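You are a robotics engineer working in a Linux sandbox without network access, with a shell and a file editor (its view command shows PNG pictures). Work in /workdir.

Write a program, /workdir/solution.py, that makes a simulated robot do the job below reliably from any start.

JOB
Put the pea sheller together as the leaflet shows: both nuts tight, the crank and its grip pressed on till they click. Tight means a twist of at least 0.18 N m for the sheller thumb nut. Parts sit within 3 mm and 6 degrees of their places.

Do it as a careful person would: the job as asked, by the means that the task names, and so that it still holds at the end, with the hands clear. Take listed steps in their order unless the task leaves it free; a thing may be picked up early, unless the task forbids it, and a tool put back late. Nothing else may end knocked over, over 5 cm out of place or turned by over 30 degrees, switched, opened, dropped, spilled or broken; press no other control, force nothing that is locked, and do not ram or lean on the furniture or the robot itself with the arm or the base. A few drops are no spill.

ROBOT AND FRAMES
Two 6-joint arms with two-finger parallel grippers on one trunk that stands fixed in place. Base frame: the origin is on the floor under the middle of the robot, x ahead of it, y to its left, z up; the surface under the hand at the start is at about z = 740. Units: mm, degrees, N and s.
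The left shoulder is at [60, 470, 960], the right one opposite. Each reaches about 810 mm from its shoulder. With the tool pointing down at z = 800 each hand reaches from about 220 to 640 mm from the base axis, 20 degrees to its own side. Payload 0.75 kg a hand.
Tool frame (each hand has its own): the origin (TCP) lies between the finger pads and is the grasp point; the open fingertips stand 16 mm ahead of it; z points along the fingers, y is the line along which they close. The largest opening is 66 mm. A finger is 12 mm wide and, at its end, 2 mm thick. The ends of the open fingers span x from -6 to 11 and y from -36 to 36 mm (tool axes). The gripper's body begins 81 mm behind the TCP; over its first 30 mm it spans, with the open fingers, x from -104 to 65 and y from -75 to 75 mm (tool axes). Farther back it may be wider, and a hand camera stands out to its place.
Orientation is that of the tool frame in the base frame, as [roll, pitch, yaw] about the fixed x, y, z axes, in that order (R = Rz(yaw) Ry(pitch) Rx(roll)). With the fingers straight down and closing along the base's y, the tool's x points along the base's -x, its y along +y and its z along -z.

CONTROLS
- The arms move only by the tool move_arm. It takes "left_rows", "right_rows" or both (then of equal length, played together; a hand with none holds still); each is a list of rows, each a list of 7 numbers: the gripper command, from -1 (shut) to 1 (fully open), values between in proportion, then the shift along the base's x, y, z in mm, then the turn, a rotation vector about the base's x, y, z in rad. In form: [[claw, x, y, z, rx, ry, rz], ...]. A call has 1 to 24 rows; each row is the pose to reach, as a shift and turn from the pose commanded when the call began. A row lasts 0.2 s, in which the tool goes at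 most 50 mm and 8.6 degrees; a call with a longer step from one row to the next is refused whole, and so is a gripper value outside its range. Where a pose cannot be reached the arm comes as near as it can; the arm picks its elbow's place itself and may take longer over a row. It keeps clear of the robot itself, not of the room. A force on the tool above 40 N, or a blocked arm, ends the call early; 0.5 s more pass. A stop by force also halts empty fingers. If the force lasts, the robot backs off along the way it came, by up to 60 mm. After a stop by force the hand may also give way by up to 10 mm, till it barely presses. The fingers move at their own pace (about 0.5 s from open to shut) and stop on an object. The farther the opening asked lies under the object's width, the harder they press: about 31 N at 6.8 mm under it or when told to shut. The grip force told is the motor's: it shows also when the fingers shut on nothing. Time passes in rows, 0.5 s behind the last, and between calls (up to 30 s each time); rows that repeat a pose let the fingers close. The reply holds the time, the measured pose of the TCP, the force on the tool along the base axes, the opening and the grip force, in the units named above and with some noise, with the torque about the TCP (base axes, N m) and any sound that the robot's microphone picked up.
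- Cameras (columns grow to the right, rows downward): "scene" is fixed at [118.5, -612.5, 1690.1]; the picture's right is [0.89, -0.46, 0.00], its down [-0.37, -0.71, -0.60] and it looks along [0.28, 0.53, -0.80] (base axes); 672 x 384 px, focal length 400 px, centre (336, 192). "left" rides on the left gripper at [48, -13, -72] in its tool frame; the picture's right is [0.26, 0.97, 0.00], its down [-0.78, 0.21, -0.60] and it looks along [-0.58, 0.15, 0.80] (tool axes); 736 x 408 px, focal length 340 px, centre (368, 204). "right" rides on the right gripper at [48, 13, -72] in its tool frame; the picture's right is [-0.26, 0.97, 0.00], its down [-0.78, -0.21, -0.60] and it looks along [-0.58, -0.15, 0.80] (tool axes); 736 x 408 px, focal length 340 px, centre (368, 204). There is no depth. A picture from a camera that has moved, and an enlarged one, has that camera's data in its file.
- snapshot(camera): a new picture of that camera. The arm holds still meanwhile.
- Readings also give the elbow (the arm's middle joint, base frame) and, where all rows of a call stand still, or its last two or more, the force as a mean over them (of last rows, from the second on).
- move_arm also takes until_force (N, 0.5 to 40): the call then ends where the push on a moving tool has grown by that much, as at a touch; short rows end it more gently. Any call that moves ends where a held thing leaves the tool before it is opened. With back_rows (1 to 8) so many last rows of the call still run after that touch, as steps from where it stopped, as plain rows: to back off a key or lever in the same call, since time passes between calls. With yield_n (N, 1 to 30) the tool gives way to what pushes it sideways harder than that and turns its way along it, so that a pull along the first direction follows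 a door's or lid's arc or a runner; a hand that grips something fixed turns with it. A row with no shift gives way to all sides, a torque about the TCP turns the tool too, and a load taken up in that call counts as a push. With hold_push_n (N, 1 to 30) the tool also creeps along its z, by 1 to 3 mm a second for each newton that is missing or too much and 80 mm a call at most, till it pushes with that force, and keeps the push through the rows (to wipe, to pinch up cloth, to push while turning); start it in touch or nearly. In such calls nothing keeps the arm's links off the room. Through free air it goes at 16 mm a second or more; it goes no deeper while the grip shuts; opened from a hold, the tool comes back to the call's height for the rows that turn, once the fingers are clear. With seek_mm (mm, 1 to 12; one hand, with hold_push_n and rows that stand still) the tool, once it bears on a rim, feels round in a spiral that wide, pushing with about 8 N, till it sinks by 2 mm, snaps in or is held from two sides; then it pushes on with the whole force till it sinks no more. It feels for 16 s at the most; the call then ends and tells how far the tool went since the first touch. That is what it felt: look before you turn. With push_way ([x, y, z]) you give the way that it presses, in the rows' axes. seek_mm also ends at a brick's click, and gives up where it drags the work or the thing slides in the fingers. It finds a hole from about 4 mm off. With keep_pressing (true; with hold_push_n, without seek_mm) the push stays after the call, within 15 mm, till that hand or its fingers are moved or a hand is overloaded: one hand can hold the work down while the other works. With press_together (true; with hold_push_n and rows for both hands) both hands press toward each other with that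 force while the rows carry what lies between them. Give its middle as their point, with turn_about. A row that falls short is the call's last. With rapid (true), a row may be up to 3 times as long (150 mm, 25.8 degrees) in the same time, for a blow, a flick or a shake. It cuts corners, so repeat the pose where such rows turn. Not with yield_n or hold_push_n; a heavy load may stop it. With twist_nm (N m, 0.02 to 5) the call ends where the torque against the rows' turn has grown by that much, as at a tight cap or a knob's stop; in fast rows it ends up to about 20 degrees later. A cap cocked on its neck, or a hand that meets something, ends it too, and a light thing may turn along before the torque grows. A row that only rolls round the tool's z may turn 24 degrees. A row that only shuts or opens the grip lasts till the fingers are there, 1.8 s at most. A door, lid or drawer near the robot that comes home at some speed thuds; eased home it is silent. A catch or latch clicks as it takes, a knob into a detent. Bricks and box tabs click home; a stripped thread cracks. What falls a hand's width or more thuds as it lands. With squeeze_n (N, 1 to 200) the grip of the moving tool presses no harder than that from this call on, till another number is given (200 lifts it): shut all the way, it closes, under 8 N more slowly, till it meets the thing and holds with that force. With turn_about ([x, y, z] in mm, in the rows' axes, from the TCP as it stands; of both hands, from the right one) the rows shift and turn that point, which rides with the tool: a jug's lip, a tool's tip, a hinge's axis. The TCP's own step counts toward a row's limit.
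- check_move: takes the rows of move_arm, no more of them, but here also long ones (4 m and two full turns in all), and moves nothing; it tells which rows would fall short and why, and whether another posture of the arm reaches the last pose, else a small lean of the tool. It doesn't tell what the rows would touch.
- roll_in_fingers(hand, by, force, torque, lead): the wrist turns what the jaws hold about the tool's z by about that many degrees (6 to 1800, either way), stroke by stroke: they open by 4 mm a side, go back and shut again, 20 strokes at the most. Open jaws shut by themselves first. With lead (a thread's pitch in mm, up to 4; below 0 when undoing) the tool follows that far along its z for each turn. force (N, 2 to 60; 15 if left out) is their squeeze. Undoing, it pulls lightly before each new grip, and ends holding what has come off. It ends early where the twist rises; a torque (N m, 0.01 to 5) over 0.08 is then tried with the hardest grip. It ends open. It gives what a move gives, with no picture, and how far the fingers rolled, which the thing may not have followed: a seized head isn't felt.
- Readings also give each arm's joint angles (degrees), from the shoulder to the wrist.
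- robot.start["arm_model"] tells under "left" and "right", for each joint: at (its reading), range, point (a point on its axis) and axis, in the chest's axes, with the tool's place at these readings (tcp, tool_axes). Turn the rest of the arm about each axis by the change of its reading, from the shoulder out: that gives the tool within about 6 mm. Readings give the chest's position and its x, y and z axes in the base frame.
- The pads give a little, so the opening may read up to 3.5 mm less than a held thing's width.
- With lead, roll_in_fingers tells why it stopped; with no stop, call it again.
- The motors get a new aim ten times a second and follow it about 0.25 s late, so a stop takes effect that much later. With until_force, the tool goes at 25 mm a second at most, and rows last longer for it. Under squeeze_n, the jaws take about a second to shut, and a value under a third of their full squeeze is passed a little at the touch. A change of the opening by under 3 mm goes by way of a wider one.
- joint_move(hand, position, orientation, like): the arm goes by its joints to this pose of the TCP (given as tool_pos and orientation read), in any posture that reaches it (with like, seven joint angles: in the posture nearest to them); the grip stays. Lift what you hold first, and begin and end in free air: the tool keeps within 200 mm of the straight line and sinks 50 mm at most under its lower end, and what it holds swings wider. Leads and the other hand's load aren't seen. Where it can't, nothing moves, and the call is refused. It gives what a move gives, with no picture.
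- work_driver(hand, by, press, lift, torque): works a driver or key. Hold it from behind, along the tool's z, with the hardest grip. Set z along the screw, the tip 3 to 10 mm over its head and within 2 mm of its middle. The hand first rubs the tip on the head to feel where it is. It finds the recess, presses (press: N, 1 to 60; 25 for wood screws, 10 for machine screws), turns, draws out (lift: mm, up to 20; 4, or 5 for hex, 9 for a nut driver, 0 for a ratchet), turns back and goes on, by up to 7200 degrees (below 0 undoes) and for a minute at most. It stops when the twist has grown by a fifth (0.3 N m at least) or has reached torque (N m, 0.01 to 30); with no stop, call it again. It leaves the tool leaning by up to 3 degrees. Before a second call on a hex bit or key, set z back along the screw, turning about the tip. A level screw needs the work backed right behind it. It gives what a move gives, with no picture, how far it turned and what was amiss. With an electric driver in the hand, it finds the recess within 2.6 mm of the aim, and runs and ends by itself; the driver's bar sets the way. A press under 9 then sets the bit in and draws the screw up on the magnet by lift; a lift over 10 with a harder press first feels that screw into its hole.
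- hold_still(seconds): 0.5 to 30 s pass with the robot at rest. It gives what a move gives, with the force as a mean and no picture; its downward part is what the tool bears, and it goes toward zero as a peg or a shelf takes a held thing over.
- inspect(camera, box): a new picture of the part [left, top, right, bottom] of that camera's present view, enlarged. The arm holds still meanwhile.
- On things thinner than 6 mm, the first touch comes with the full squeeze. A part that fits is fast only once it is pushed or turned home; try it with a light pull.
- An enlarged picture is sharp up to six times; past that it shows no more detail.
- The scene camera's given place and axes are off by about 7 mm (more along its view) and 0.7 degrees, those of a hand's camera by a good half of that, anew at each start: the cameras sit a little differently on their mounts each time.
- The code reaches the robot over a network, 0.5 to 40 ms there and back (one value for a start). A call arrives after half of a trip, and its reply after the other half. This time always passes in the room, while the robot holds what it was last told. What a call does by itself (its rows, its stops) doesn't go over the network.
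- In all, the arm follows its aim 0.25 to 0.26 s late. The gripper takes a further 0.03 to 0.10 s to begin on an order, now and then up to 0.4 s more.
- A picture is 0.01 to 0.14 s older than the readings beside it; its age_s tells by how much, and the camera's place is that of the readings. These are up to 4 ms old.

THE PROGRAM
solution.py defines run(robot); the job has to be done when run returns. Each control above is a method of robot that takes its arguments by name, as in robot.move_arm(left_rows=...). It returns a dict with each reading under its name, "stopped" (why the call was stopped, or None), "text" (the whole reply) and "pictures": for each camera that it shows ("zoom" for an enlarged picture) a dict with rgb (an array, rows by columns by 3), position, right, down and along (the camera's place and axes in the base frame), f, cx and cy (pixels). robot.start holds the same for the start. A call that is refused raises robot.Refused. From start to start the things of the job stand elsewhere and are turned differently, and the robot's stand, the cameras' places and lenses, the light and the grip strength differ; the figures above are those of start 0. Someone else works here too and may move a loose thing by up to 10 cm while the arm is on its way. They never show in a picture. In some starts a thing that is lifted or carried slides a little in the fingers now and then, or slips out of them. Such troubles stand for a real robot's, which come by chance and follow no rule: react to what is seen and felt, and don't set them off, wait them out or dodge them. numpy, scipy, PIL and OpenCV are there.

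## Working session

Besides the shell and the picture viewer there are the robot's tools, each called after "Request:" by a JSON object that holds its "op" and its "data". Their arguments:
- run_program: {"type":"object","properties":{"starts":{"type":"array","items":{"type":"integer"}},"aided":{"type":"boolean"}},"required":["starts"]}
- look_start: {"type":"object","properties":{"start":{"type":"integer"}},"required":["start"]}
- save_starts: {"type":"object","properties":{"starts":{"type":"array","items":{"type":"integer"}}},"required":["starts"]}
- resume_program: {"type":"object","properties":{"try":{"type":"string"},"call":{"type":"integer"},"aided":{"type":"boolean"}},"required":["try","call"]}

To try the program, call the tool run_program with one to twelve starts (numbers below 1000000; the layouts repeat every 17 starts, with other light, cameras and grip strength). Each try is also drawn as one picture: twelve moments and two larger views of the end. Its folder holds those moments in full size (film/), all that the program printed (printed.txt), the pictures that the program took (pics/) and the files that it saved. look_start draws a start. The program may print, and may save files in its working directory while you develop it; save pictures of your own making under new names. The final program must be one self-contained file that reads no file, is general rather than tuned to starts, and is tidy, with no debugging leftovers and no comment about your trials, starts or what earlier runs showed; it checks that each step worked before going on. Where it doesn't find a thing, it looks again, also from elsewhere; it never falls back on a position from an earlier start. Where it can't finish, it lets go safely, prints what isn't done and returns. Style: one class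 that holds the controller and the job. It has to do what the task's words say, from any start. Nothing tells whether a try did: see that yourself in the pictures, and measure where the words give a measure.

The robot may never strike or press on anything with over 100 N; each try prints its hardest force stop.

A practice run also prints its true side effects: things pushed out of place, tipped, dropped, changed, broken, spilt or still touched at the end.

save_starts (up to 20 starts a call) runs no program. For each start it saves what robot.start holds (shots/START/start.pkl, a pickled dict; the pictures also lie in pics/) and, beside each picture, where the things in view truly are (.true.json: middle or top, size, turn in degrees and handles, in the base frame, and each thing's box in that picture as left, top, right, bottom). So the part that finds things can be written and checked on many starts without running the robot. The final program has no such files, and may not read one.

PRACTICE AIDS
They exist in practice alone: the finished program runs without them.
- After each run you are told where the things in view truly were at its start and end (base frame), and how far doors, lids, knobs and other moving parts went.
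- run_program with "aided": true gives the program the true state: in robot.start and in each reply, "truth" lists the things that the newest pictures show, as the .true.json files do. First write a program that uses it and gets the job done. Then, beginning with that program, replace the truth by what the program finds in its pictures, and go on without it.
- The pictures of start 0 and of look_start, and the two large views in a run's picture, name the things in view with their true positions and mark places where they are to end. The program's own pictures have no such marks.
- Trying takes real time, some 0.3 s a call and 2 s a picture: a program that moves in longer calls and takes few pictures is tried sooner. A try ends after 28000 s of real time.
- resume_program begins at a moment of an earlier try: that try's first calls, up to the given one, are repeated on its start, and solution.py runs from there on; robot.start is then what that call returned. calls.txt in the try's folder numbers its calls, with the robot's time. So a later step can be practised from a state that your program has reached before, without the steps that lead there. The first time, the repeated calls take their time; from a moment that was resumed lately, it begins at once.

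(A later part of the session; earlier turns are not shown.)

```bash
cd /workdir && cat src/a_geom.py src/b_shapes.py
```

```text
"""Assembles the pea sheller with two arms, guided by the hand cameras.

The parts are described as solids.  Their poses are measured by fitting the
solids' edges to the pictures, and every part is set against the frame as the
same camera sees it, so the arms' own errors drop out.
"""
import functools
import itertools

import cv2
import numpy as np
from scipy.spatial import ConvexHull
from scipy.spatial.transform import Rotation

X, Y, Z = np.eye(3)


# ---------------------------------------------------------------- rigid motions

def unit(v):
    v = np.asarray(v, float)
    return v / np.maximum(np.linalg.norm(v, axis=-1, keepdims=True), 1e-12)


def rot(vector):
    return cv2.Rodrigues(np.asarray(vector, float))[0]


def rotvec(matrix):
    return Rotation.from_matrix(matrix).as_rotvec()


def turn(axis, degrees):
    return rot(unit(axis) * np.radians(degrees))


def pose(position=(0, 0, 0), rotation=None):
    result = np.eye(4)
    result[:3, 3] = position
    if rotation is not None:
        result[:3, :3] = rotation
    return result


def spin(axis, degrees):
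    return pose(rotation=turn(axis, degrees))


def inv(t):
    return pose(-t[:3, :3].T @ t[:3, 3], t[:3, :3].T)


def apply(t, points):
    return np.asarray(points, float) @ t[:3, :3].T + t[:3, 3]


def shifted(t, shift):
    return pose(t[:3, 3] + shift, t[:3, :3])


def nudge(t, twist):
    """The pose moved by a twist (turn in rad, shift in mm) in its own axes."""
    return t @ pose(twist[3:], rot(twist[:3]))


def offset(a, b):
    """The twist that nudges pose a to pose b."""
    d = inv(a) @ b
    return np.r_[rotvec(d[:3, :3]), d[:3, 3]]


def skew(v):
    return np.array([[0, -v[2], v[1]], [v[2], 0, -v[0]], [-v[1], v[0], 0.]])


def adjoint(t):
    """Takes a twist in the axes of t to the axes in which t is given."""
    r = t[:3, :3]
    return np.block([[r, np.zeros((3, 3))], [skew(t[:3, 3]) @ r, r]])


def angle(a, b):
    return float(np.degrees(np.arccos(np.clip(unit(a) @ unit(b), -1, 1))))


def swing(a, b):
    """The shortest rotation that takes direction a to direction b."""
    axis = np.cross(a, b)
    return turn(axis if np.linalg.norm(axis) > 1e-9 else np.cross(a, (0.6, 0.8, 0)), angle(a, b))


def heading(v):
    return float(np.degrees(np.arctan2(v[1], v[0])))


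def orthonormal(m):
    u, _, vt = np.linalg.svd(m)
    return u @ vt


def spread(degrees, mm):
    """A covariance of twists from standard deviations of turn and shift."""
    return np.diag(np.r_[np.radians(np.ones(3) * degrees), np.ones(3) * mm] ** 2)


# ---------------------------------------------------------------- solids

class Piece:
    """A convex solid with the straight edges, circles and cones that outline it."""

    def __init__(self, corners, lines=(), circles=(), cones=(), solid=True, trust=1.0):
        self.corners = np.array(corners, float)
        self.lines, self.circles, self.cones = list(lines), list(circles), list(cones)
        self.solid, self.trust = solid, trust


def loft(first, second, trust=1.0):
    first, second = np.array(first, float), np.array(second, float)
    lines = [*zip(first, second), *zip(first, np.roll(first, 1, 0)), *zip(second, np.roll(second, 1, 0))]
    return [Piece(np.r_[first, second], lines, trust=trust)]


def slab(x, outline, trust=1.0):
    """An outline in y and z, drawn out along x."""
    return loft(*([(end, y, z) for y, z in outline] for end in x), trust=trust)


def box(x, y, z, trust=1.0):
    return slab(x, [(y[0], z[0]), (y[1], z[0]), (y[1], z[1]), (y[0], z[1])], trust)


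def ring(centre, axis, radius, count):
    u = unit(np.cross(axis, X if abs(axis[0]) < 0.9 else Y))
    v = np.cross(axis, u)
    a = np.arange(count)[:, None] * 2 * np.pi / count
    return centre + radius * (np.cos(a) * u + np.sin(a) * v), np.cos(a) * v - np.sin(a) * u


def lathe(origin, axis, profile, trust=1.0):
    """A convex turned solid from (radius, height) pairs."""
    stations = [(np.array(origin, float) + axis * h, r) for r, h in profile]
    corners = np.vstack([ring(c, axis, r, 12)[0] for c, r in stations])
    return [Piece(corners, circles=[(c, axis, r) for c, r in stations],
                  cones=[(*a, *b) for a, b in zip(stations, stations[1:])], trust=trust)]


def rim(centre, axis, radius, trust=1.0):
    """The mouth of a hole."""
    return [Piece([centre], circles=[(np.array(centre, float), axis, radius)], solid=False, trust=trust)]


class Shape:
    """A rigid thing made of pieces: its edges for fitting, its planes for rays and clearance."""

    def __init__(self, pieces, step=2.0):
        self.step = step
        self.pieces = pieces
        self.solids = [p for p in pieces if p.solid]
        planes = [np.unique(ConvexHull(p.corners).equations.round(4), axis=0) for p in self.solids]
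        self.starts = np.cumsum([0] + [len(p) for p in planes[:-1]])
        self.planes = np.vstack(planes).astype(np.float32)
        self.corners = np.vstack([p.corners for p in self.solids])
        self.cuts = np.cumsum([len(p.corners) for p in self.solids])[:-1]
        self.low, self.high = self.corners.min(0), self.corners.max(0)
        self.centre = (self.low + self.high) / 2
        self.radius = np.linalg.norm(self.corners - self.centre, axis=1).max()
        self.points, self.tangents, self.trust = self._creases()

    def _along(self, a, b):
        count = max(1, int(np.linalg.norm(b - a) / self.step))
        share = (np.arange(count)[:, None] + 0.5) / count
        return a + share * (b - a), np.tile(unit(b - a), (count, 1))

    def _creases(self):
        rows = []
        for piece in self.pieces:
            for a, b in piece.lines:
                points, tangents = self._along(a, b)
                u = unit(np.cross(tangents[0], [0.31, 0.53, 0.79]))
                around = np.arange(16)[:, None] * np.pi / 8
                probes = points[:, None] + 0.3 * (np.cos(around) * u + np.sin(around) * np.cross(tangents[0], u))
                inside = (self.distance(probes.reshape(-1, 3)) < 0).reshape(-1, 16).sum(1)
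                real = (inside < 16) & (inside != 8)
                rows.append(np.c_[points, tangents, np.full(len(points), piece.trust)][real])
            for centre, axis, radius in piece.circles:
                points, tangents = ring(centre, axis, radius, max(10, int(2 * np.pi * radius / self.step)))
                real = self.distance(points) > -0.2
                rows.append(np.c_[points, tangents, np.full(len(points), piece.trust)][real])
        rows = np.vstack(rows)
        rows = rows[np.sort(np.unique(rows[:, :3].round(1), axis=0, return_index=True)[1])]
        return rows[:, :3], rows[:, 3:6], rows[:, 6]

    def edges(self, eye):
        """Points, tangents and trust of the creases, and of round outlines as seen from eye."""
        rows = [(self.points, self.tangents, self.trust)]
        for piece in self.pieces:
            for a, ra, b, rb in piece.cones:
                axis, length = unit(b - a), np.linalg.norm(b - a)
                height = (eye - a) @ axis
                side = eye - a - height * axis
                cos = (ra + (rb - ra) * height / length) / max(np.linalg.norm(side), 1e-6)
                if abs(cos) < 0.98 and length > 0.8 * self.step:
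                    for sign in (-1, 1):
                        out = cos * unit(side) + sign * np.sqrt(1 - cos * cos) * np.cross(axis, unit(side))
                        points, tangents = self._along(a + ra * out, b + rb * out)
                        rows.append((points, tangents, np.full(len(points), 1.5 * piece.trust)))
        return [np.concatenate(column) for column in zip(*rows)]

    def distance(self, points):
        """A lower bound of each point's distance from the shape, below zero inside."""
        heights = np.asarray(points, np.float32) @ self.planes[:, :3].T + self.planes[:, 3]
        return np.maximum.reduceat(heights, self.starts, axis=1).min(1)

    def hides(self, eye, points, grow=-0.15):
        """Which of the points the shape, grown by that much, hides from eye."""
        rays = points - eye
        share = np.clip(rays @ (self.centre - eye) / (rays * rays).sum(1), 0, 1)
        near = np.linalg.norm(eye + share[:, None] * rays - self.centre, axis=1) < self.radius + 2 * abs(grow)
        hidden = np.zeros(len(points), bool)
        if near.any():
            rate = rays[near].astype(np.float32) @ self.planes[:, :3].T
            rate[np.abs(rate) < 1e-7] = 1e-7
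            at = (grow - self.planes[:, :3] @ eye - self.planes[:, 3]).astype(np.float32) / rate
            enter = np.maximum.reduceat(np.where(rate < 0, at, 0), self.starts, axis=1)
            leave = np.minimum.reduceat(np.where(rate > 0, at, 1), self.starts, axis=1)
            hidden[near] = (np.maximum(enter, 0) < np.minimum(leave, 1)).any(1)
        return hidden



# ---------------------------------------------------------------- the things

def studs():
    return [piece for x in (-62, 62) for piece in lathe((x, 20, 0), Z, [(3, 140.2), (3, 162.5), (1.2, 165)])]


def frame_shape():
    pieces = box((-77.4, 77.4), (-101.6, 101.6), (0, 10.5), 0.3) + studs()
    for side in (-1, 1):
        x = (side * 62 - 5.8, side * 62 + 5.8)
        pieces += box(x, (-28.9, 28.9), (10.5, 59.2))
        for end in (-1, 1):
            pieces += box(x, (end * 11.15, end * 28.9), (59.2, 140.2))
            pieces += slab(x, [(end * 28.9, 39.5), (end * 52, 61.5), (end * 52, 69.4), (end * 28.9, 69.4)])
            pieces += lathe((side * 62, end * 42, 0), Z, [(2.9, 69.4), (2.9, 87.5), (1.2, 89.5)])
            pieces += box((side * 45.4, side * 48.9), (end * 36, end * 92.3), (10.5, 16.4), 0.5)
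            pieces += box((-36, 36), (end * (64.1 + side * 31.7), end * (64.1 + side * 35.2)), (10.5, 16.4), 0.5)
    return Shape(pieces, 3.0)


def fork_shape():
    pieces = box((-6.7, 6.7), (-10.4, 10.4), (0, 8.7))
    for side in (-1, 1):
        pieces += box((-6.7, 6.7), (side * 5.6, side * 10.4), (8.7, 48.8))
        pieces += box((side * 6.7, side * 10), (-15, 15), (0, 8.7))
        for end in (-1, 1):
            pieces += box((side * 6.7, side * 10), (end * 5.6, end * 15), (8.7, 48.8))
    return Shape(pieces, 1.5)


def block_shape():
    pieces = box((-6.7, 6.7), (-10.4, 10.4), (0, 13.7)) + lathe((0, 0, 0), Z, [(3.5, 13.7), (3.5, 22.6), (2.3, 24.1)])
    return Shape(pieces + box((-10, -6.7), (-15, 15), (0, 13.7)) + box((6.7, 10), (-15, 15), (0, 13.7)), 1.2)


def roller_shape(driven):
    pieces = lathe((0, 0, 0), Z, [(13.5, -36.2), (15, -34.7), (15, 34.7), (13.5, 36.2)])
    for side, end in ((-1, 76.2), (1, 82 if driven else 76.2)):
        pieces += lathe((0, 0, 0), side * Z, [(7.5, 36.2), (7.5, 51.5)])
        pieces += lathe((0, 0, 0), side * Z, [(5, 51.5), (5, end)])
    return Shape(pieces + (lathe((0, 0, 0), Z, [(3.9, 82), (3.9, 98.8), (2.5, 100.2)]) if driven else []))


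def guide_shape():
    pieces = box((-25, 25), (-20, 20), (11.5, 14.5)) + box((-55, 55), (-3.9, 3.9), (0, 11.5))
    for side in (-1, 1):
        pieces += box((side * 22.2, side * 25), (-20, 20), (14.5, 28.5))
        pieces += lathe((side * 62, 0, 0), Z, [(7.9, 0), (7.9, 11)])
        pieces += rim((side * 62, 0, 11), Z, 3.6) + rim((side * 62, 0, 0), Z, 3.6)
    return Shape(pieces)


def catcher_shape():
    pieces = box((-42.5, 42.5), (-29, 29), (0, 3.2))
    for side in (-1, 1):
        pieces += box((side * 39.7, side * 42.5), (-29, 29), (3.2, 29.3))
        pieces += box((-39.7, 39.7), (side * 26.2, side * 29), (3.2, 29.3))
    return Shape(pieces, 2.5)


def bridge_shape():
    pieces = box((-74, 74), (-26.1, 28.8), (0, 8)) + box((-29.2, 29.2), (-5.4, 5.4), (8, 23.7), 0.5)
    for x, z in itertools.product((-62, 62), (0, 8)):
        pieces += rim((x, 20, z), Z, 3.7, 1.5)
    return Shape(pieces, 2.5)


def crank_shape():
    pieces = lathe((0, 0, 0), Z, [(12, 0), (12, 21.3), (11, 22.3)]) + box((10, 44), (-6.7, 6.7), (0, 7.9))
    pieces += lathe((52, 0, 0), Z, [(10, 0), (10, 8.9)]) + lathe((52, 0, 0), Z, [(3.5, 8.9), (3.5, 27.4), (2.5, 28.4)])
    return Shape(pieces + rim((0, 0, 0), Z, 4.5), 1.5)


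def grip_shape():
    pieces = lathe((0, 0, 0), Z, [(9.5, 0), (9.5, 22)]) + rim((0, 0, 0), Z, 4)
    return Shape(pieces + lathe((0, 0, 0), Z, [(9.5, 22), (11, 28.3), (10.9, 34.8), (6.9, 40)]), 1.2)


def nut_shape():
    pieces = lathe((0, 0, 0), Z, [(7, 0), (7, 5.8)]) + lathe((0, 0, 0), Z, [(13, 5.8), (13, 16.1), (12.3, 16.8)])
    return Shape(pieces + rim((0, 0, 16), Z, 3.1) + rim((0, 0, 0), Z, 3.3), 1.2)


def spring_shape():
    pieces = lathe((0, 0, 0), Z, [(6.5, 0.5), (6.5, 17)])
    return Shape(pieces + rim((0, 0, 17), Z, 4) + rim((0, 0, 0.5), Z, 4), 1.0)


def board_shape():
    return Shape(box((-160, 160), (-135, 135), (0, 9)) + box((152.5, 160), (-135, 135), (9, 37)), 50)


def leaflet_shape():
    return Shape(loft(*([(0, y, 0), (190, y, 0), (160, y, 290), (156, y, 290)] for y in (-212, 212))), 50)


def finger_shape(width):
    """The two fingers in the tool's axes."""
    pieces = []
    for side in (-1, 1):
        def cut(z, x0, x1):
            inner, outer = (side * (width / 2 - 0.34 + slope * (15 - z)) for slope in (0.0975, 0.408))
            return [(x0, inner, z), (x1, inner, z), (x1, outer + side * 0.05, z), (x0, outer + side * 0.05, z)]
        tip, front, rear = (loft(cut(15, -0.5, 9.8), cut(-2.4, -6.6, 13.5)),
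                            loft(cut(-2.4, 3.3, 13.5), cut(-30, 8.9, 19.4)),
                            loft(cut(-2.4, -6.6, 3.3), cut(-30, -16.2, -6.3)))
        tip[0].lines, front[0].lines, rear[0].lines = tip[0].lines[:8], front[0].lines[:4], rear[0].lines[:4]
        root = loft(cut(-30, -16.2, 19.4), cut(-60, -26, 29))
        root[0].lines = []
        pieces += tip + front + rear + root
    return Shape(pieces, 1.5)


def hand_balls(width):
    """Points with radii that cover a gripper, in the tool's axes."""
    balls = []
    for back in (0, 3, 6.5, 10, 14, 18, 23, 28, 33, 39, 46, 54, 63, 74, 86):
        radius = max(0.0, (back - 25) * 0.08)
        rear, front = max(-0.5 - 0.35 * back, -26), min(9.8 + 0.27 * back, 29)
        inner, outer = (width / 2 + min(slope * back, most) for slope, most in ((0.09, 6), (0.41, 27)))
        for x in np.linspace(rear + radius, front - radius, 4 if back < 12 else 6):
            for y in np.linspace(inner + radius, outer + 0.3 - radius, 1 + (back > 1) + (back > 25)):
                balls += [(x, side * y, 15.5 - back, radius) for side in (-1, 1)]
    balls += [(x, y, -96, 15) for x in (-12, 12) for y in range(-64, 65, 16)]
    balls += [(x, y, z, 18) for x in (-45, -68, -90) for y in (-12, 12) for z in (-104, -128)]
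    balls += [(x, 0, z, radius) for x, z, radius in ((56, -76, 24), (40, -100, 20), (0, -135, 42), (0, -190, 45))]
    return np.array(balls)


class Kind:
    """A sort of part: its shape and paints, how it lies, and where the fingers may pinch it.

    It looks the same after a turn about its z by 360 / order degrees, and end for end if reversible.
    Ups are the directions in it that may point up when it lies.  A pinch is (point, closing axis, width)."""

    def __init__(self, name, shape, paints, order, ups=(Z,), pinches=(), reversible=False):
        self.name, self.shape, self.paints, self.ups = name, shape, paints.split(), ups
        self.order, self.reversible = order, reversible
        self.twins = [spin(Z, a) @ pose(shape.centre) @ spin(X, flip) @ pose(-shape.centre)
                      for flip in (0, 180)[:1 + reversible] for a in np.arange(order) * 360 / order]
        self.pinches = pinches

    def attitudes(self, ups, step):
        """Rotations that turn those directions up, with headings about step degrees apart."""
        result = []
        for up in ups:
            span = 360 / self.order if abs(up[2]) > 0.999 else 180 if self.reversible and abs(up[2]) < 0.01 else 360
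            result += [turn(Z, a) @ swing(up, Z) for a in np.linspace(0, span, max(1, int(span / step)), endpoint=False)]
        return result

    def leanings(self, most, step):
        """Directions in the part, step degrees apart, that lie within most degrees of one of its ups."""
        directions = [turn(Z, a) @ turn(Y, polar) @ Z for polar in np.arange(0, 91 if self.reversible else 181, step)
                      for a in np.arange(0, 360 / self.order, step / max(np.sin(np.radians(polar)), 0.01))]
        ups = [twin[:3, :3] @ up for twin in self.twins for up in self.ups]
        return [d for d in directions if 1 < min(angle(d, up) for up in ups) <= most]


ROUND = 24
FRAME = Kind("frame", frame_shape(), "blue", 2)
WHITE_CATCHER, YELLOW_CATCHER = (
    Kind(name, catcher_shape(), paint, 2, (Z, -Z, Y), [((0, 27.6, 20), Y, 2.8), ((41.1, 0, 20), X, 2.8)])
    for name, paint in (("white pea catcher", "grey"), ("yellow hull catcher", "gold")))
FORK = Kind("bearing fork", fork_shape(), "gold", 2, (Z, X, Y, -Z))
GREEN_ROLLER = Kind("green roller", roller_shape(True), "green grey", ROUND, (X,))
CREAM_ROLLER = Kind("cream roller", roller_shape(False), "grey", ROUND, (X,), reversible=True)
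BLOCK = Kind("pressure block", block_shape(), "grey", 2, (Z, X, Y))
SPRING = Kind("spring", spring_shape(), "grey", ROUND, (Z, X), reversible=True)
GUIDE = Kind("pod guide", guide_shape(), "grey", 2, (Z, -Z))
BRIDGE = Kind("bridge", bridge_shape(), "blue", 1, (Z, -Z))
NUT = Kind("thumb nut", nut_shape(), "gold", ROUND, (Z, X, -Z))
CRANK = Kind("crank", crank_shape(), "red grey", 1, (Z, Y, -Y, -Z))
GRIP = Kind("crank grip", grip_shape(), "grey", ROUND, (Z, X, -Z))
KIT = [GREEN_ROLLER, CREAM_ROLLER, BRIDGE, WHITE_CATCHER, YELLOW_CATCHER, CRANK, GRIP, *2 * [GUIDE, FORK, BLOCK, NUT, SPRING]]


class Thing:
    """A part: where it is believed to be, how surely, and how well the last picture showed it.

    Merit tells how closely edges and outline agreed, support how much of the picture that explained."""

    def __init__(self, kind, place, covariance=None, view=None, merit=0.0, support=0.0):
        self.kind, self.shape = kind, kind.shape
        self.pose, self.covariance, self.view = place, covariance, view
        self.merit, self.support, self.sightings, self.placed = merit, support, 1, False

    @property
    def centre(self):
        return apply(self.pose, self.shape.centre)

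    @property
    def corners(self):
        return apply(self.pose, self.shape.corners)

    def absorb(self, place, covariance):
        """Weighs in another estimate of the pose."""
        gain = self.covariance @ np.linalg.inv(self.covariance + covariance)
        self.pose = nudge(self.pose, gain @ offset(self.pose, place))
        self.covariance = self.covariance - gain @ self.covariance
```

```bash
cd /workdir && cat src/c_view.py src/d_kin.py
```

```text
# ---------------------------------------------------------------- pictures

PAINTS = [("wood", 0.05, 0.02), ("wood", -0.05, 0.01), ("grey", -0.15, -0.22), ("gold", 0.13, 0.36), ("gold", 0.03, 0.62),
          ("red", 0.63, -0.12), ("blue", -0.46, -0.45), ("green", -0.6, 0.1), ("cloth", 0.45, 0.2), ("cloth", -0.5, -0.22)]


def chroma(rgb):
    """Log ratios of red to green and of green to blue, which shadows hardly change."""
    logs = np.log(cv2.GaussianBlur(np.asarray(rgb, np.float32), (0, 0), 0.7) + 5)
    return logs[..., :2] - logs[..., 1:]


def wood_colour(rgb):
    colours = chroma(rgb)
    return np.median(colours[(colours > (0.06, 0.15)).all(2) & (np.mean(rgb, 2) > 50)], axis=0)


class Fit:
    """A fitted pose, what the picture tells about it, and what share of how much edge agreed."""

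    def __init__(self, place, information=None, score=0.0, length=0.0):
        self.pose, self.score, self.length = place, score, length
        self.information = np.zeros((6, 6)) if information is None else information


class View:
    """One picture with the pose of its camera; finds shapes in it by their edges."""

    def __init__(self, picture, camera, wood=(0.17, 0.31)):
        self.rgb, self.wood = np.asarray(picture["rgb"]), np.float32(wood)
        self.f, self.middle = picture["f"], np.array([picture["cx"], picture["cy"]]) - 0.5
        self.camera = camera
        self.size = np.array(self.rgb.shape[1::-1])
        self.fingers = []
        self._levels = {}

    def tone(self):
        """Log brightness and two stretched colour differences, so that shadows count for little."""
        r, g, b = np.log(self.rgb.astype(np.float32) + 12).transpose(2, 0, 1)
        return cv2.GaussianBlur(np.dstack([(r + g + b) / 3, 1.5 * (r - g), 1.5 * (g - b)]), (0, 0), 0.8)

    def labels(self):
        """For each pixel, the nearest of the PAINTS."""
        u, v = (chroma(self.rgb) - self.wood).transpose(2, 0, 1)
        return np.argmin([(u - a) ** 2 + (v - b) ** 2 for _, a, b in PAINTS], axis=0).astype(np.uint8)

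    def painted(self, paints):
        return np.array([name in paints for name, _, _ in PAINTS])[self.labels]

    @property
    def eye(self):
        return self.camera[:3, 3]

    def project(self, points):
        p = apply(inv(self.camera), points)
        return self.middle + self.f * p[..., :2] / np.maximum(p[..., 2:], 1)

    def ray(self, pixel):
        return unit(self.camera[:3, :3] @ np.r_[(np.asarray(pixel) - self.middle) / self.f, 1])

    def on_level(self, pixel, height):
        ray = self.ray(pixel)
        return self.eye + ray * (height - self.eye[2]) / min(ray[2], -0.05)

    def scale(self, point):
        """Pixels to the millimetre at a point."""
        return self.f / max((point - self.eye) @ self.camera[:3, 2], 20)

    def unhidden(self, points, others, fingers=True):
        seen = np.ones(len(points), bool)
        for bodies, grow in ((others, -0.15), (self.fingers if fingers else (), 0.4)):
            for shape, place in bodies:
                back = inv(place)
                seen[seen] = ~shape.hides(apply(back, self.eye), apply(back, points[seen]), grow)
        return seen

    def visible(self, shape, place, others=(), most=700, fingers=True):
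        """The edge samples of a shape that the picture should show, and the length they stand for."""
        eye = apply(inv(place), self.eye)
        points, tangents, trust = shape.edges(eye)
        pixels = self.project(apply(place, points))
        keep = np.flatnonzero(((pixels > 3) & (pixels < self.size - 4)).all(1))
        stride = 1 + len(keep) // (3 * most)
        keep = keep[::stride]
        keep = keep[~shape.hides(eye, points[keep])]
        keep = keep[self.unhidden(apply(place, points[keep]), others, fingers)]
        keep = keep[np.abs((unit(points[keep] - eye) * tangents[keep]).sum(1)) < 0.98]
        length = trust[keep].sum() * stride * shape.step
        keep = keep[::1 + len(keep) // most]
        return points[keep], tangents[keep], trust[keep], length

    def normals(self, place, points, tangents):
        pixels = self.project(apply(place, points))
        along = unit(self.project(apply(place, points + 0.1 * tangents)) - pixels)
        return pixels, np.c_[-along[:, 1], along[:, 0]]

    def jacobian(self, place, points, normals):
        """How far each edge moves across itself, in pixels, for a twist of the shape."""
        local = inv(self.camera) @ place
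        p = apply(local, points)
        pull = np.c_[normals, -(normals * p[:, :2]).sum(1) / p[:, 2]] * (self.f / p[:, 2:]) @ local[:3, :3]
        return np.c_[np.cross(points, pull), pull]

    def across(self, pixels, normals, reach, expected):
        """Distance along each normal to the likeliest edge in the picture, and its strength."""
        steps = np.arange(-reach - 2, reach + 3, dtype=np.float32)
        line = pixels[:, None] + steps[None, :, None] * normals[:, None]
        along = np.c_[normals[:, 1], -normals[:, 0]][:, None]
        tones = sum(cv2.remap(self.tone, (line + k * along).astype(np.float32), None, cv2.INTER_LINEAR,
                              borderMode=cv2.BORDER_REPLICATE) for k in (-1.5, 0, 1.5)) / 3
        slope = np.linalg.norm(tones[:, 2:] - tones[:, :-2], axis=2)
        left, mid, right = slope[:, :-2], slope[:, 1:-1], slope[:, 2:]
        strength = np.where((mid >= left) & (mid > right), mid ** 2 / (mid ** 2 + 0.09 ** 2), 0)
        best = (strength * np.exp(-0.5 * (steps[2:-2] / expected) ** 2)).argmax(1)
        row = np.arange(len(best))
        a, b, c = left[row, best], mid[row, best], right[row, best]
        fine = np.clip(0.5 * (a - c) / np.minimum(a - 2 * b + c, -1e-6), -0.5, 0.5)
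        return best - reach + fine, strength[row, best]

    def _oriented(self, level):
        """Edge strength in eight directions, in the picture shrunk level times."""
        if level not in self._levels:
            tone = cv2.resize(self.tone, None, fx=1 / level, fy=1 / level, interpolation=cv2.INTER_AREA)
            gx, gy = (cv2.Sobel(tone, cv2.CV_32F, *d) / 4 for d in ((1, 0), (0, 1)))
            xx, yy, xy = (gx * gx).sum(2), (gy * gy).sum(2), (gx * gy).sum(2)
            energy = xx + yy + 0.1 ** 2
            maps = []
            for a in np.arange(8) * np.pi / 8:
                part = np.maximum((xx - yy) * np.cos(2 * a) + 2 * xy * np.sin(2 * a), 0) / energy
                maps.append(cv2.GaussianBlur(part * part, (0, 0), 0.7))
            self._levels[level] = np.array(maps)
        return self._levels[level]

    def slide(self, shape, place, reach, others=(), most=250, fingers=True):
        """Shifts a shape across the picture, by up to reach mm, to where its edges agree best."""
        centre = apply(place, shape.centre)
        scale = self.scale(centre)
        level = int(np.clip(round(min(reach * scale / 14, shape.radius * scale / 14)), 1, 6))
        points, tangents, trust, _ = self.visible(shape, place, others, most, fingers)
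        if len(points) < 8:
            return place, 0.0
        pixels, normals = self.normals(place, points, tangents)
        maps, n = self._oriented(level), int(np.ceil(reach * scale / level))
        spots = np.round((pixels + 0.5) / level - 0.5).astype(int)
        bins = np.round(np.arctan2(normals[:, 1], normals[:, 0]) * 8 / np.pi).astype(int) % 8
        span = np.arange(-n, n + 1)
        rows = np.clip(spots[:, 1, None] + span, 0, maps.shape[1] - 1)
        columns = np.clip(spots[:, 0, None] + span, 0, maps.shape[2] - 1)
        votes = np.tensordot(trust / trust.sum(), maps[bins[:, None, None], rows[:, :, None], columns[:, None]], 1)
        votes *= 1 - 0.1 * (span[:, None] ** 2 + span ** 2) / n ** 2
        row, column = np.unravel_index(votes.argmax(), votes.shape)
        return self.moved(place, centre, level * np.array([span[column], span[row]])), float(votes.max())

    def moved(self, place, centre, pixels):
        """A pose shifted across the picture by that many pixels."""
        seen = self.eye + self.ray(self.project(centre) + pixels) * np.linalg.norm(centre - self.eye)
        return shifted(place, seen - centre)

    def outline(self, bodies, corner=(0, 0), zoom=1.0, size=None):
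        """The pixels that bodies cover, in the picture or in a scaled part of it."""
        mask = np.zeros(self.size[::-1] if size is None else size, np.uint8)
        for shape, place in bodies:
            pixels = np.clip((self.project(apply(place, shape.corners)) - corner) * zoom * 16, -1e6, 1e6).astype(np.int32)
            for piece in np.split(pixels, shape.cuts):
                cv2.fillConvexPoly(mask, cv2.convexHull(piece), 1, shift=4)
        return mask

    def covered(self, bodies, margin=2):
        """The pixels taken by the fingers and by those bodies."""
        return cv2.dilate(self.outline([*self.fingers, *bodies]), np.ones((2 * margin + 1,) * 2)) > 0

    def evidence(self, paints, bodies):
        """1 where the picture shows those paints, -1 where it doesn't, 0 where a body may hide them."""
        return np.where(self.covered(bodies), 0, 2 * self.painted(paints).astype(np.float32) - 1)

    def match(self, shape, places, evidence, reach=0.0, fineness=20):
        """Shifts poses that share a centre to where their outlines suit the evidence; gives them with scores."""
        centre = apply(places[0], shape.centre)
        middle = self.project(centre)
        extent = max(np.abs(self.project(apply(place, shape.corners)) - middle).max() for place in places[::1 + len(places) // 40])
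        zoom = min(1.0, 1.2 * fineness / extent)
        half, slack = int(1.1 * extent * zoom) + 4, int(reach * self.scale(centre) * zoom)
        warp = np.c_[zoom * np.eye(2), half + slack - zoom * middle]
        patch = cv2.warpAffine(cv2.blur(evidence, (int(1 / zoom) | 1,) * 2), warp, (2 * (half + slack) + 1,) * 2)
        result = []
        for place in places:
            inside = self.outline([(shape, place)], middle - half / zoom, zoom, (2 * half + 1,) * 2).astype(np.float32)
            around = cv2.dilate(inside, np.ones((1 + 2 * (fineness // 10),) * 2)) - inside
            scores = cv2.matchTemplate(patch, inside / max(inside.sum(), 1) - around / max(around.sum(), 1), cv2.TM_CCORR)
            _, best, _, spot = cv2.minMaxLoc(scores)
            result.append((best / 2, place, (np.array(spot) - slack) / zoom))
        result.sort(key=lambda entry: -entry[0])
        return [(score, self.moved(place, centre, pixels)) for score, place, pixels in result[:40]]

    def blobs(self, bodies, height, open_share=0.6):
        """Patches of paint amid wood, apart from the bodies: paint, place at that height, extent in mm."""
        hidden, wood = self.covered(bodies, 3), self.painted(["wood"])
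        hidden[[0, 1, -2, -1]] = hidden[:, [0, 1, -2, -1]] = True
        result = []
        for paint in ("green", "red", "blue", "gold", "grey"):
            mask = cv2.morphologyEx((self.painted([paint]) & ~hidden).astype(np.uint8), cv2.MORPH_OPEN, np.ones((3, 3)))
            _, labels, stats, middles = cv2.connectedComponentsWithStats(mask)
            for k in sorted(np.flatnonzero(stats[1:, 4] > 30) + 1, key=lambda k: -stats[k, 4]):
                point = self.on_level(middles[k], height)
                scale = self.scale(point)
                around = (cv2.dilate((labels == k).astype(np.uint8), np.ones((9, 9))) > 0) & (labels != k)
                if (stats[k, 4] > 70 * scale ** 2 and 1 - hidden[around].mean() > open_share
                        and wood[around & ~hidden].mean() > 0.35):
                    result.append((paint, point, max(stats[k, 2:4]) / scale))
        return result

    def shows(self, points, others=(), margin=15):
        """Which of the points lie well inside the picture with nothing in front of them."""
        pixels = self.project(points)
        return ((pixels > margin) & (pixels < self.size - margin)).all(1) & self.unhidden(points, others)

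    def fit(self, shape, place, covariance, others=(), prior=None, reach=2.5, rounds=9, fingers=True):
        """Refines a pose whose edges lie within reach mm; covariance tells how sure the prior is."""
        prior = place if prior is None else prior
        stiffness = np.linalg.inv(covariance)
        scale = self.scale(apply(place, shape.centre))
        noise = np.hypot(0.5, 0.12 * scale)
        widths = np.geomspace(max(reach * scale / 2, 2 * noise), 1.5 * noise, rounds)
        for k, width in enumerate(widths):
            if k % 3 == 0:
                points, tangents, trust, length = self.visible(shape, place, others, fingers=fingers)
                if len(points) < 10:
                    return Fit(place)
            pixels, normals = self.normals(place, points, tangents)
            gaps, strength = self.across(pixels, normals, int(2.5 * width) + 1, 1.3 * width)
            jacobian = self.jacobian(place, points, normals)
            pull, twist = offset(place, prior), np.zeros(6)
            share = min(1.0, 40 / len(points)) / noise ** 2
            for _ in range(3):
                weights = trust * strength / (1 + ((gaps - jacobian @ twist) / width) ** 2) ** 2
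                information = share * (jacobian.T * weights) @ jacobian
                twist = np.linalg.solve(information + stiffness,
                                        share * jacobian.T @ (weights * gaps) + stiffness @ pull)
            place = nudge(place, twist)
        agree = strength * np.exp(-0.5 * ((gaps - jacobian @ twist) / (1.5 * noise)) ** 2)
        return Fit(place, information, float(trust @ agree / trust.sum()), length)


# ---------------------------------------------------------------- arms

LINKS = np.array([(0, 0, 0), (59.5, 0, 300), (0, 0, 200), (0, 0, 100), (0, 0, 105), (0, 0, 94.8)])
AXES = np.array([Z, Y, Y, Z, Y, Z])
LOWEST = np.array([-170, -95, 9, -168, -98, -169.])
HIGHEST = np.array([170, 64, 165, 168, 119, 169.])
JERKINESS = np.array([0.07, 0.15, 0.14, 0.2, 0.14, 0.2])
OPENING = 66.0


def wrapped(degrees):
    return (degrees + 180) % 360 - 180


class Arm:
    """The geometry of one arm and what is known about its state; angles are in degrees."""

    def __init__(self, name, start):
        self.name = name
        self.side = 1 if name == "left" else -1
        self.signs = np.where(AXES[:, 2] > 0, -self.side, 1)
        self.shoulder = self.told_shoulder = np.array(start["chest position"]) + (60, 470 * self.side, 0)
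        self.offsets = np.zeros(6)
        self.errors = slice(0, 15) if name == "left" else slice(15, 30)
        tool, camera = self.told_tool(start), self.told_camera(start["pictures"][name])
        self.told_mount = pose((48.3, -12.8 * self.side, -72.4), tool[:3, :3].T @ camera[:3, :3])
        self.told_bias = camera[:3, 3] - (tool @ self.told_mount)[:3, 3]
        self.mount = self.told_mount
        self.wood = wood_colour(start["pictures"][name]["rgb"])
        self.read(start)
        self.aim = self.told_joints + (0, -0.6, -0.1, 0, 0, 0)
        self.sag = np.array([0, 0.1, 0, 0, 0, 0])
        self.claw = 1.0
        self.load = None
        self.hold = None

    def told_tool(self, reply):
        rotation = Rotation.from_euler("xyz", reply[self.name + "_orientation"], degrees=True)
        return pose(reply[self.name + "_tool_pos"], rotation.as_matrix())

    @staticmethod
    def told_camera(picture):
        axes = np.array([picture["right"], picture["down"], picture["along"]]).T
        return pose(picture["position"], orthonormal(axes))

    def read(self, reply):
        self.told_joints = np.delete(reply[self.name + "_joint angles"], 2) * self.signs
        self.match(self.told_tool(reply))
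        self.width = reply[self.name + "_width"]
        self.force = np.array(reply[self.name + "_contact_force"])

    def match(self, told_tool):
        """Refines the rounded joint readings by the finer reading of the tool's pose."""
        weights = np.r_[1500, 1500, 1500, 15, 15, 15]
        told_tool = shifted(told_tool, self.shoulder - self.told_shoulder)
        for _ in range(2):
            jacobian = self.jacobian(self.told_joints) * weights[:, None]
            gap = offset(self.forward(self.told_joints), told_tool) * weights
            self.told_joints = self.told_joints + np.linalg.solve(jacobian.T @ jacobian + np.eye(6), jacobian.T @ gap)

    @property
    def joints(self):
        return self.told_joints + self.offsets

    @property
    def tool(self):
        return self.forward(self.joints)

    def chain(self, joints):
        """The pose of the far end of each link."""
        joints = np.radians(joints)
        result, current = [], pose(self.shoulder)
        for j, (axis, link) in enumerate(zip(AXES, LINKS)):
            k = skew(axis)
            a = joints[..., j, None, None]
            step = np.zeros(joints.shape[:-1] + (4, 4))
            step[..., :3, :3] = np.eye(3) + np.sin(a) * k + (1 - np.cos(a)) * (k @ k)
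            step[..., :3, 3], step[..., 3, 3] = step[..., :3, :3] @ link, 1
            current = current @ step
            result.append(current)
        return result

    def forward(self, joints):
        return self.chain(joints)[-1]

    def jacobian(self, joints):
        """The twist of the tool, in its own axes, for a degree of each joint."""
        chain = self.chain(joints)
        back = inv(chain[-1])
        columns = [adjoint(back @ end @ pose(-link))[:, :3] @ axis for end, axis, link in zip(chain, AXES, LINKS)]
        return np.radians(np.array(columns).T)

    def inverse(self, tools, twist=0.0):
        """Joint angles for tool poses, with the forearm rolled nearest to twist; NaN if out of reach."""
        upper, bend = np.hypot(*LINKS[1, ::2]), np.arctan2(*LINKS[1, ::2])
        fore, hand = LINKS[2:4, 2].sum(), LINKS[4:, 2].sum()
        wrist = tools[..., :3, 3] - hand * tools[..., :3, 2] - self.shoulder
        span, out = np.linalg.norm(wrist, axis=-1), np.hypot(wrist[..., 0], wrist[..., 1])
        with np.errstate(invalid="ignore"):
            elbow = np.arccos((span ** 2 - upper ** 2 - fore ** 2) / (2 * upper * fore)) + bend
            lean = np.arccos((span ** 2 + upper ** 2 - fore ** 2) / (2 * upper * span))
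        waist, lift = np.arctan2(wrist[..., 1], wrist[..., 0]), np.arctan2(out, wrist[..., 2]) - lean - bend
        joints = np.zeros(span.shape + (6,))
        joints[..., :3] = np.degrees(np.stack([waist, lift, elbow], -1))
        m = np.swapaxes(self.chain(joints)[2][..., :3, :3], -1, -2) @ tools[..., :3, :3]
        roll = np.degrees(np.arctan2(m[..., 1, 2], m[..., 0, 2]))
        flip = np.abs(wrapped(roll - twist)) > 90
        joints[..., 3] = wrapped(roll + 180 * flip)
        joints[..., 4] = np.degrees(np.arccos(np.clip(m[..., 2, 2], -1, 1))) * (1 - 2 * flip)
        joints[..., 5] = wrapped(np.degrees(np.arctan2(m[..., 2, 1], -m[..., 2, 0])) + 180 * flip)
        return joints

    def lead(self, joints, way):
        """How far the aims must lie from the joints to move them forward (1), back (-1) or not at all (0)."""
        reach = np.linalg.norm((self.forward(joints)[..., :3, 3] - self.shoulder)[..., :2], axis=-1)
        friction = np.multiply.outer(np.ones_like(reach), [0.08, 0, 0.36, 0.1, 0.27, 0.1])
        friction[..., 1] = 0.45 + 0.0017 * reach
        return self.sag + friction * (way - np.eye(6)[1])

    @staticmethod
    def slack(joints):
        """Degrees to the nearest limit, the stretched elbow included; below zero if out of reach."""
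        room = np.minimum(joints - LOWEST, HIGHEST - joints).min(-1)
        return np.nan_to_num(np.minimum(room, joints[..., 2] - 27), nan=-99)

    def trace(self, tools, first):
        """The joint angles along tool poses, going on from first; None if they can't be followed."""
        path, previous = [], first
        for tool in tools:
            joints = self.inverse(tool, previous[3])
            if self.slack(joints) < -4 or np.abs(joints - previous).max() > 25:
                return None
            path.append(joints)
            previous = joints
```

```bash
cd /workdir && cat src/e_arm.py src/f_plan.py
```

```text
# ---------------------------------------------------------------- the controller and the job

class Setback(Exception):
    """A step did not go as planned."""


class PeaSheller:
    """Moves the arms, keeps track of the things on the table, and does the job."""

    def __init__(self, robot):
        self.robot = robot
        self.arms = [Arm(name, robot.start) for name in ("left", "right")]
        self.frame = None
        self.things = []
        self.top = np.array([(240, -650), (790, 750)])
        self.furniture = {"stand": (Shape(box((-300, 175), (-600, 600), (600, 835)), 100), pose()),
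                          "wall": (Shape(box((-300, 1100), (0, 300), (600, 1600)), 100), pose((0, 570, 0))),
                          "unknown": (Shape(box((175, 1100), (-800, 800), (700, 800))
                                            + box((660, 1100), (-400, 600), (800, 1080)), 100), pose())}
        each_arm = np.r_[1, 0.5, 0.8, 2, 2, 3, np.radians([0.4, 0.4, 0.4]), 3, 3, 5, 2, 2, 1.5]
        self.doubt = np.diag(np.r_[each_arm, each_arm, 0.001, 0.001, 0, 0, 0, 1] ** 2)
        self.reply = robot.start

    # ------------------------------------------------------------ moving

    def call(self, control, **arguments):
        self.reply = getattr(self.robot, control)(**arguments)
        for arm in self.arms:
            arm.read(self.reply)
        return self.reply

    def follow(self, arm, path, pace=1.0, free=True, **options):
        """Runs along joint positions, leading each joint by its friction; False if the robot stopped.

        In free air, what a joint falls short by is taken as a lesson about its sag."""
        path = np.atleast_2d(path) - arm.offsets
        first = stuck = arm.told_joints
        ways = [np.zeros(6)]
        for joints in path:
            moving = np.abs(joints - stuck) > JERKINESS / 3
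            ways.append(np.where(moving, np.sign(joints - stuck), ways[-1]))
            stuck = np.where(moving, joints, stuck)
        if not self.play(arm, np.vstack([arm.aim, path + arm.lead(path, np.array(ways[1:]))]), pace, **options):
            return False
        if free:
            trust = np.where(np.abs(path[-1] - first).max() > 8, 1.0, 0.7 * np.abs(ways[-1]))
            arm.sag = arm.sag + trust * (path[-1] - arm.told_joints)
        return True

    def play(self, arm, aims, pace=1.0, **options):
        """Sends a path of joint aims as rows of even length."""
        tools = arm.forward(aims)
        cosines = (np.einsum("nij,nij->n", tools[1:, :3, :3], tools[:-1, :3, :3]) - 1) / 2
        effort = np.max([np.linalg.norm(np.diff(tools[:, :3, 3], axis=0), axis=1) / 45,
                         np.degrees(np.arccos(np.clip(cosines, -1, 1))) / 7.8,
                         np.abs(np.diff(aims, axis=0)).max(1) / 9], axis=0)
        done = np.r_[0, np.cumsum(effort + 1e-9)]
        marks = np.linspace(0, done[-1], 1 + int(np.ceil(done[-1] / pace)))[1:]
        steps = np.array([np.interp(marks, done, column) for column in aims.T]).T
        for chunk in np.array_split(steps, int(np.ceil(len(steps) / 24))):
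            origin = arm.forward(arm.aim)
            rows = [[arm.claw, *(tool[:3, 3] - origin[:3, 3]), *rotvec(tool[:3, :3] @ origin[:3, :3].T)]
                    for tool in arm.forward(chunk)]
            self.call("move_arm", **{arm.name + "_rows": rows}, **options)
            arm.aim = chunk[-1]
            if self.reply["stopped"]:
                self.forget_aim(arm)
                return False
        return True

    @staticmethod
    def forget_aim(arm):
        arm.aim = arm.told_joints.copy()

    @staticmethod
    def between(start, end, step=8.0):
        """Poses on the straight way from one pose to another."""
        shift, twist = end[:3, 3] - start[:3, 3], rotvec(end[:3, :3] @ start[:3, :3].T)
        count = 1 + int(max(np.linalg.norm(shift) / step, np.degrees(np.linalg.norm(twist)) / 2.5))
        return [pose(start[:3, 3] + s * shift, rot(s * twist) @ start[:3, :3]) for s in np.linspace(0, 1, count + 1)[1:]]

    @staticmethod
    def sweep(*corners):
        """Joint positions on the way through the given ones."""
        return np.vstack([np.linspace(a, b, 2 + int(np.abs(b - a).max() / 2))[1:] for a, b in zip(corners, corners[1:])])

    def straight(self, arm, tool, pace=1.0, free=True, **options):
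        path = arm.trace(self.between(arm.tool, tool), arm.joints)
        if path is None:
            raise Setback("the arm can't follow a straight way")
        return self.follow(arm, path, pace, free, **options)

    def fingers(self, arm, width, **options):
        arm.claw = float(np.clip(2 * width / OPENING - 1, -1, 1))
        self.call("move_arm", **{arm.name + "_rows": [[arm.claw, 0, 0, 0, 0, 0, 0]]}, **options)

    # ------------------------------------------------------------ looking

    def look(self, arm, point=None, field=None):
        """A picture from a hand; with point and field, enlarged to show that many mm round the point."""
        if point is None:
            picture = self.robot.snapshot(camera=arm.name)["pictures"][arm.name]
        else:
            whole = View(self.robot.start["pictures"][arm.name], arm.tool @ arm.mount)
            half = whole.size / 2 * np.clip(field * whole.scale(point) / whole.size[1], 1 / 6, 1)
            middle = np.clip(whole.project(point), half, whole.size - half)
            corners = [int(round(v)) for v in (*(middle - half), *(middle + half))]
            picture = self.robot.inspect(camera=arm.name, box=corners)["pictures"]["zoom"]
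        return self.view(arm, picture)

    def view(self, arm, picture):
        arm.match(shifted(arm.told_camera(picture), -arm.told_bias) @ inv(arm.told_mount))
        view = View(picture, arm.tool @ arm.mount, arm.wood)
        view.fingers = [(finger_shape(round(arm.width, 1)), arm.tool)]
        return view

    def learn(self, sensitivity, noise, belief, fit):
        """Kalman update of joint offsets, camera mounts and the frame's pose from one fit."""
        expected = sensitivity @ self.doubt @ sensitivity.T + noise
        gain = self.doubt @ sensitivity.T @ np.linalg.inv(expected)
        change = gain @ offset(belief, fit.pose)
        self.doubt -= gain @ (expected - np.linalg.inv(fit.information + np.linalg.inv(expected))) @ gain.T
        self.doubt = (self.doubt + self.doubt.T) / 2
        for arm in self.arms:
            joints, mount, shoulder = np.split(change[arm.errors], (6, 12))
            arm.offsets, arm.mount, arm.shoulder = arm.offsets + joints, nudge(arm.mount, mount), arm.shoulder + shoulder
        if self.frame is not None:
            self.frame = nudge(self.frame, change[30:])

    def calibrate_mount(self, arm, view):
        """Finds where the camera really sits on the hand, from the fingers in its picture."""
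        shape, tool = view.fingers[0]
        sensitivity = np.zeros((6, 36))
        sensitivity[:, arm.errors][:, 6:12] = -adjoint(arm.mount)
        noise = spread(0.2, 0.25)
        covariance = sensitivity @ self.doubt @ sensitivity.T + noise
        guesses = [view.slide(shape, shifted(tool, depth * view.camera[:3, 2]), 10, fingers=False)[0]
                   for depth in range(-15, 16, 3)]
        fits = [view.fit(shape, guess, covariance, prior=tool, reach=3, rounds=12, fingers=False) for guess in guesses]
        best = max(fits, key=lambda fit: fit.score)
        if best.score > 0.3:
            self.learn(sensitivity, noise, tool, best)
        return best

    def sight_frame(self, arm, view, others=(), guess=None):
        """Fits the frame in a picture and learns from it; tells whether it was where it should be."""
        from_camera = -adjoint(inv(self.frame) @ view.camera)
        sensitivity = np.zeros((6, 36))
        sensitivity[:, arm.errors] = from_camera @ np.c_[adjoint(inv(arm.mount)) @ arm.jacobian(arm.joints), np.eye(6),
                                                         np.r_[np.zeros((3, 3)), view.camera[:3, :3].T]]
        sensitivity[:, 30:] = np.eye(6)
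        noise = from_camera @ spread(0.1, 0.3) @ from_camera.T
        covariance = sensitivity @ self.doubt @ sensitivity.T + noise
        reach = 3 * np.sqrt(np.trace(covariance[3:, 3:])) if guess is None else 0
        if guess is None:
            guess = self.frame if reach < 3 else view.slide(FRAME.shape, self.frame, reach, others)[0]
        fit = view.fit(FRAME.shape, guess, covariance, others, self.frame, *((2.5, 9) if reach < 8 else (9, 18)))
        if fit.score > 0.42:
            self.learn(sensitivity, noise, self.frame, fit)
        return fit.score > 0.42

    def doubt_frame(self, degrees, mm):
        """The frame may have slid on the table."""
        self.doubt[32:35, 32:35] += np.diag([np.radians(degrees), mm, mm]) ** 2

    def viewpoint(self, arm, point, direction, distance, roll, pixel=(368, 130)):
        """The tool pose from which the camera sees a point along a direction, at that pixel."""
        ray = unit(np.r_[(np.array(pixel) - (368, 204)) / 340, 1])
        level = turn(Z, roll) @ np.diag([-1., 1, -1]) @ arm.mount[:3, :3]
        return pose(point - unit(direction) * distance, swing(level @ ray, direction) @ level) @ inv(arm.mount)

    def settle(self, arm, tool, spot=(0, 0, 10), way=Z, across=0.6, along=1.5, degrees=1.0, tries=8):
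        """Corrects in free air till a spot of the hand is where that tool pose puts it.

        Each try moves only those joints that gain more than their jerks are likely to cost."""
        lengthwise = np.outer(way, way)
        weights = np.zeros((6, 6))
        weights[:3, :3] = np.degrees(1) / degrees * np.eye(3)
        weights[3:, 3:] = (lengthwise / along + (np.eye(3) - lengthwise) / across) @ tool[:3, :3]
        weights = weights @ adjoint(pose(-np.asarray(spot, float)))
        for attempt in range(tries + 1):
            gap = weights @ offset(arm.tool, tool)
            miss = max(np.linalg.norm(gap[:3]), np.linalg.norm(gap[3:]))
            if miss < 1 + 0.05 * attempt or attempt == tries:
                return miss < 2
            effect, best = weights @ arm.jacobian(arm.joints), (np.inf, None)
            for chosen in list(itertools.product((0, 1), repeat=6))[1:]:
                some = effect * chosen
                step = np.linalg.solve(some.T @ some + 0.05 * np.eye(6), some.T @ gap)
                cost = np.sum((some @ step - gap) ** 2) + 0.5 * np.sum((some * JERKINESS) ** 2)
                best = min(best, (cost, step), key=lambda pair: pair[0])
            if not self.follow(arm, arm.joints + best[1], 0.3):
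                raise Setback("the arm was stopped: " + self.reply["stopped"])

    # ------------------------------------------------------------ keeping clear

    @property
    def table(self):
        return 740.0 if self.frame is None else self.frame[2, 3]

    def bodies(self, without=()):
        """Shape and pose of everything that stands in the way."""
        carried = [arm.load for arm in self.arms]
        known = [(thing.shape, thing.pose) for thing in self.things
                 if thing.pose is not None and thing not in without and thing not in carried]
        return known + ([] if self.frame is None or FRAME in without else [(FRAME.shape, self.frame)])

    @staticmethod
    def arm_balls(arm, joints, width):
        """Centres and radii of balls that cover an arm in each of several postures."""
        chain = arm.chain(joints)
        balls = hand_balls(width)
        tool, elbow, wrist = chain[-1], chain[1][:, None, :3, 3], chain[3][:, None, :3, 3]
        centres = balls[:, :3] @ np.swapaxes(tool[:, :3, :3], 1, 2) + tool[:, None, :3, 3]
        forearm = elbow + np.linspace(0, 0.85, 6)[:, None] * (wrist - elbow)
        return np.concatenate([centres, forearm], 1), np.r_[balls[:, 3], np.full(6, 45)]

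    def room(self, centres, radii, bodies, enough=30.0):
        """The least distance from each set of balls to the table and the bodies."""
        least = np.minimum((centres[..., 2] - radii).min(1) - self.table, enough)
        for shape, place in bodies:
            local = ((centres - place[:3, 3]) @ place[:3, :3])
            outside = np.linalg.norm(np.maximum(np.abs(local - shape.centre) - (shape.high - shape.centre), 0), axis=2)
            rows, columns = np.nonzero(outside - radii < least[:, None])
            for part in np.array_split(np.arange(len(rows)), 1 + len(rows) // 20000) if len(rows) else ():
                r, c = rows[part], columns[part]
                np.minimum.at(least, r, np.maximum(shape.distance(local[r, c]), outside[r, c]) - radii[c])
        return least

    def clearance(self, arm, joints, width=None, without=(), load=True, enough=30.0):
        """How far the arm, with what it carries, stays from everything else in each posture."""
        joints = np.atleast_2d(joints)
        centres, radii = self.arm_balls(arm, joints, arm.width if width is None else width)
        if load and arm.load is not None:
            points = apply(arm.hold, arm.load.shape.points[::1 + len(arm.load.shape.points) // 200])
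            tools = arm.forward(joints)
            centres = np.concatenate([centres, points @ np.swapaxes(tools[:, :3, :3], 1, 2) + tools[:, None, :3, 3]], 1)
            radii = np.r_[radii, np.zeros(len(points))]
        least = self.room(centres, radii, self.bodies(without) + list(self.furniture.values()), enough)
        other = self.other(arm)
        theirs, their_radii = self.arm_balls(other, other.joints[None], other.width)
        ours, big = (radii > 3) | (np.arange(len(radii)) % 12 == 0), (their_radii > 3) | (np.arange(len(their_radii)) % 12 == 0)
        gaps = np.linalg.norm(centres[:, ours, None] - theirs[0, big], axis=3) - radii[ours, None] - their_radii[big]
        return np.minimum(least, gaps.min((1, 2)) - 15)

    def other(self, arm):
        return self.arms[arm is self.arms[0]]

    def raised(self, arm, joints, height):
        """The posture with the tool lifted to a height, drawn in toward the shoulder where need be."""
        tool = arm.forward(joints)
        if tool[2, 3] >= height:
            return joints
        inward = unit((arm.shoulder - tool[:3, 3]) * (1, 1, 0))
        for back in range(0, 200, 20):
            lifted = arm.inverse(shifted(tool, Z * (height - tool[2, 3]) + back * inward), joints[3])
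            if arm.slack(lifted) > -2 and np.abs(lifted - joints).max() < 80:
                return lifted
        return joints - (0, (height - tool[2, 3]) / 8, 0, 0, 0, 0)

    def route(self, arm, goal, wanted=18.0):
        """Joint positions on a clear way to a posture, lifting the hand as far as that needs."""
        start, best = arm.joints, (-np.inf, None)
        ends = self.clearance(arm, [start, goal])
        ways = [[start, self.raised(arm, start, self.table + h), self.raised(arm, goal, self.table + h), goal]
                for h in (0, 70, 120, 170, 220, 280, 350)]
        random = np.random.default_rng(0)
        for k in range(40):
            corners = ways[k] if k < len(ways) else list(ways[random.integers(2, len(ways))])
            if k >= len(ways):
                middle = (corners[1] + corners[2]) / 2 + random.normal(size=6) * (15, 15, 15, 20, 20, 20) - (0, 10, 0, 0, 0, 0)
                corners.insert(2, np.clip(middle, LOWEST + (0, 0, 20, 0, 0, 0), HIGHEST))
            path = self.sweep(*corners)
            tips = arm.forward(path)[:, :3, 3]
            needed = np.min([np.full(len(path), wanted),
                             *(end - 1.5 + 0.12 * np.linalg.norm(tips - tip, axis=1)
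                               for end, tip in zip(ends, tips[[0, -1]]))], axis=0)
            spare = (self.clearance(arm, path, enough=wanted + 1) - needed).min()
            if spare >= 0:
                return path
            best = max(best, (spare, path), key=lambda pair: pair[0])
        if best[0] < -wanted / 2:
            raise Setback("no clear way for the arm")
        return best[1]

    def travel(self, arm, goal, pace=1.0):
        if not self.follow(arm, self.route(arm, goal), pace):
            raise Setback("the arm was stopped: " + self.reply["stopped"])

    def park(self, arm):
        """Takes an arm out of the way, over its own side of the table."""
        tool = pose((300, 430 * arm.side, self.table + 290), np.diag([-1., 1, -1]))
        self.travel(arm, arm.inverse(tool))

    def lookout(self, arm, point, distance, slant=25.0, azimuth=None, screens=()):
        """A reachable, clear posture in which the camera sees a point from about that distance."""
        rays = [turn(Z, a) @ turn(Y, -s) @ -Z for s in (10, 25, 40, 55) for a in range(0, 360, 30)]
        options = [(ray, roll) for ray in rays for roll in range(0, 360, 30)]
        tools = np.array([self.viewpoint(arm, point, ray, distance, roll) for ray, roll in options])
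        joints = arm.inverse(tools)
        costs = np.abs(joints - arm.joints) @ (0.3, 0.3, 0.2, 0.2, 0.2, 0.15) + 20 * (np.abs(joints[:, 4]) < 15)
        for k, (ray, _) in enumerate(options):
            wish = abs(angle(ray, -Z) - slant) if azimuth is None else angle(ray, turn(Z, azimuth) @ turn(Y, -slant) @ -Z)
            costs[k] += 3 * wish
        order = [k for k in np.argsort(costs) if arm.slack(joints[k]) > 3]
        for k in order[:200]:
            eye = apply(tools[k], arm.mount[:3, 3])
            if (not any(shape.hides(apply(inv(place), eye), apply(inv(place), [point]), 8)[0] for shape, place in screens)
                    and self.clearance(arm, joints[k])[0] > 25):
                return joints[k]
        return None
```

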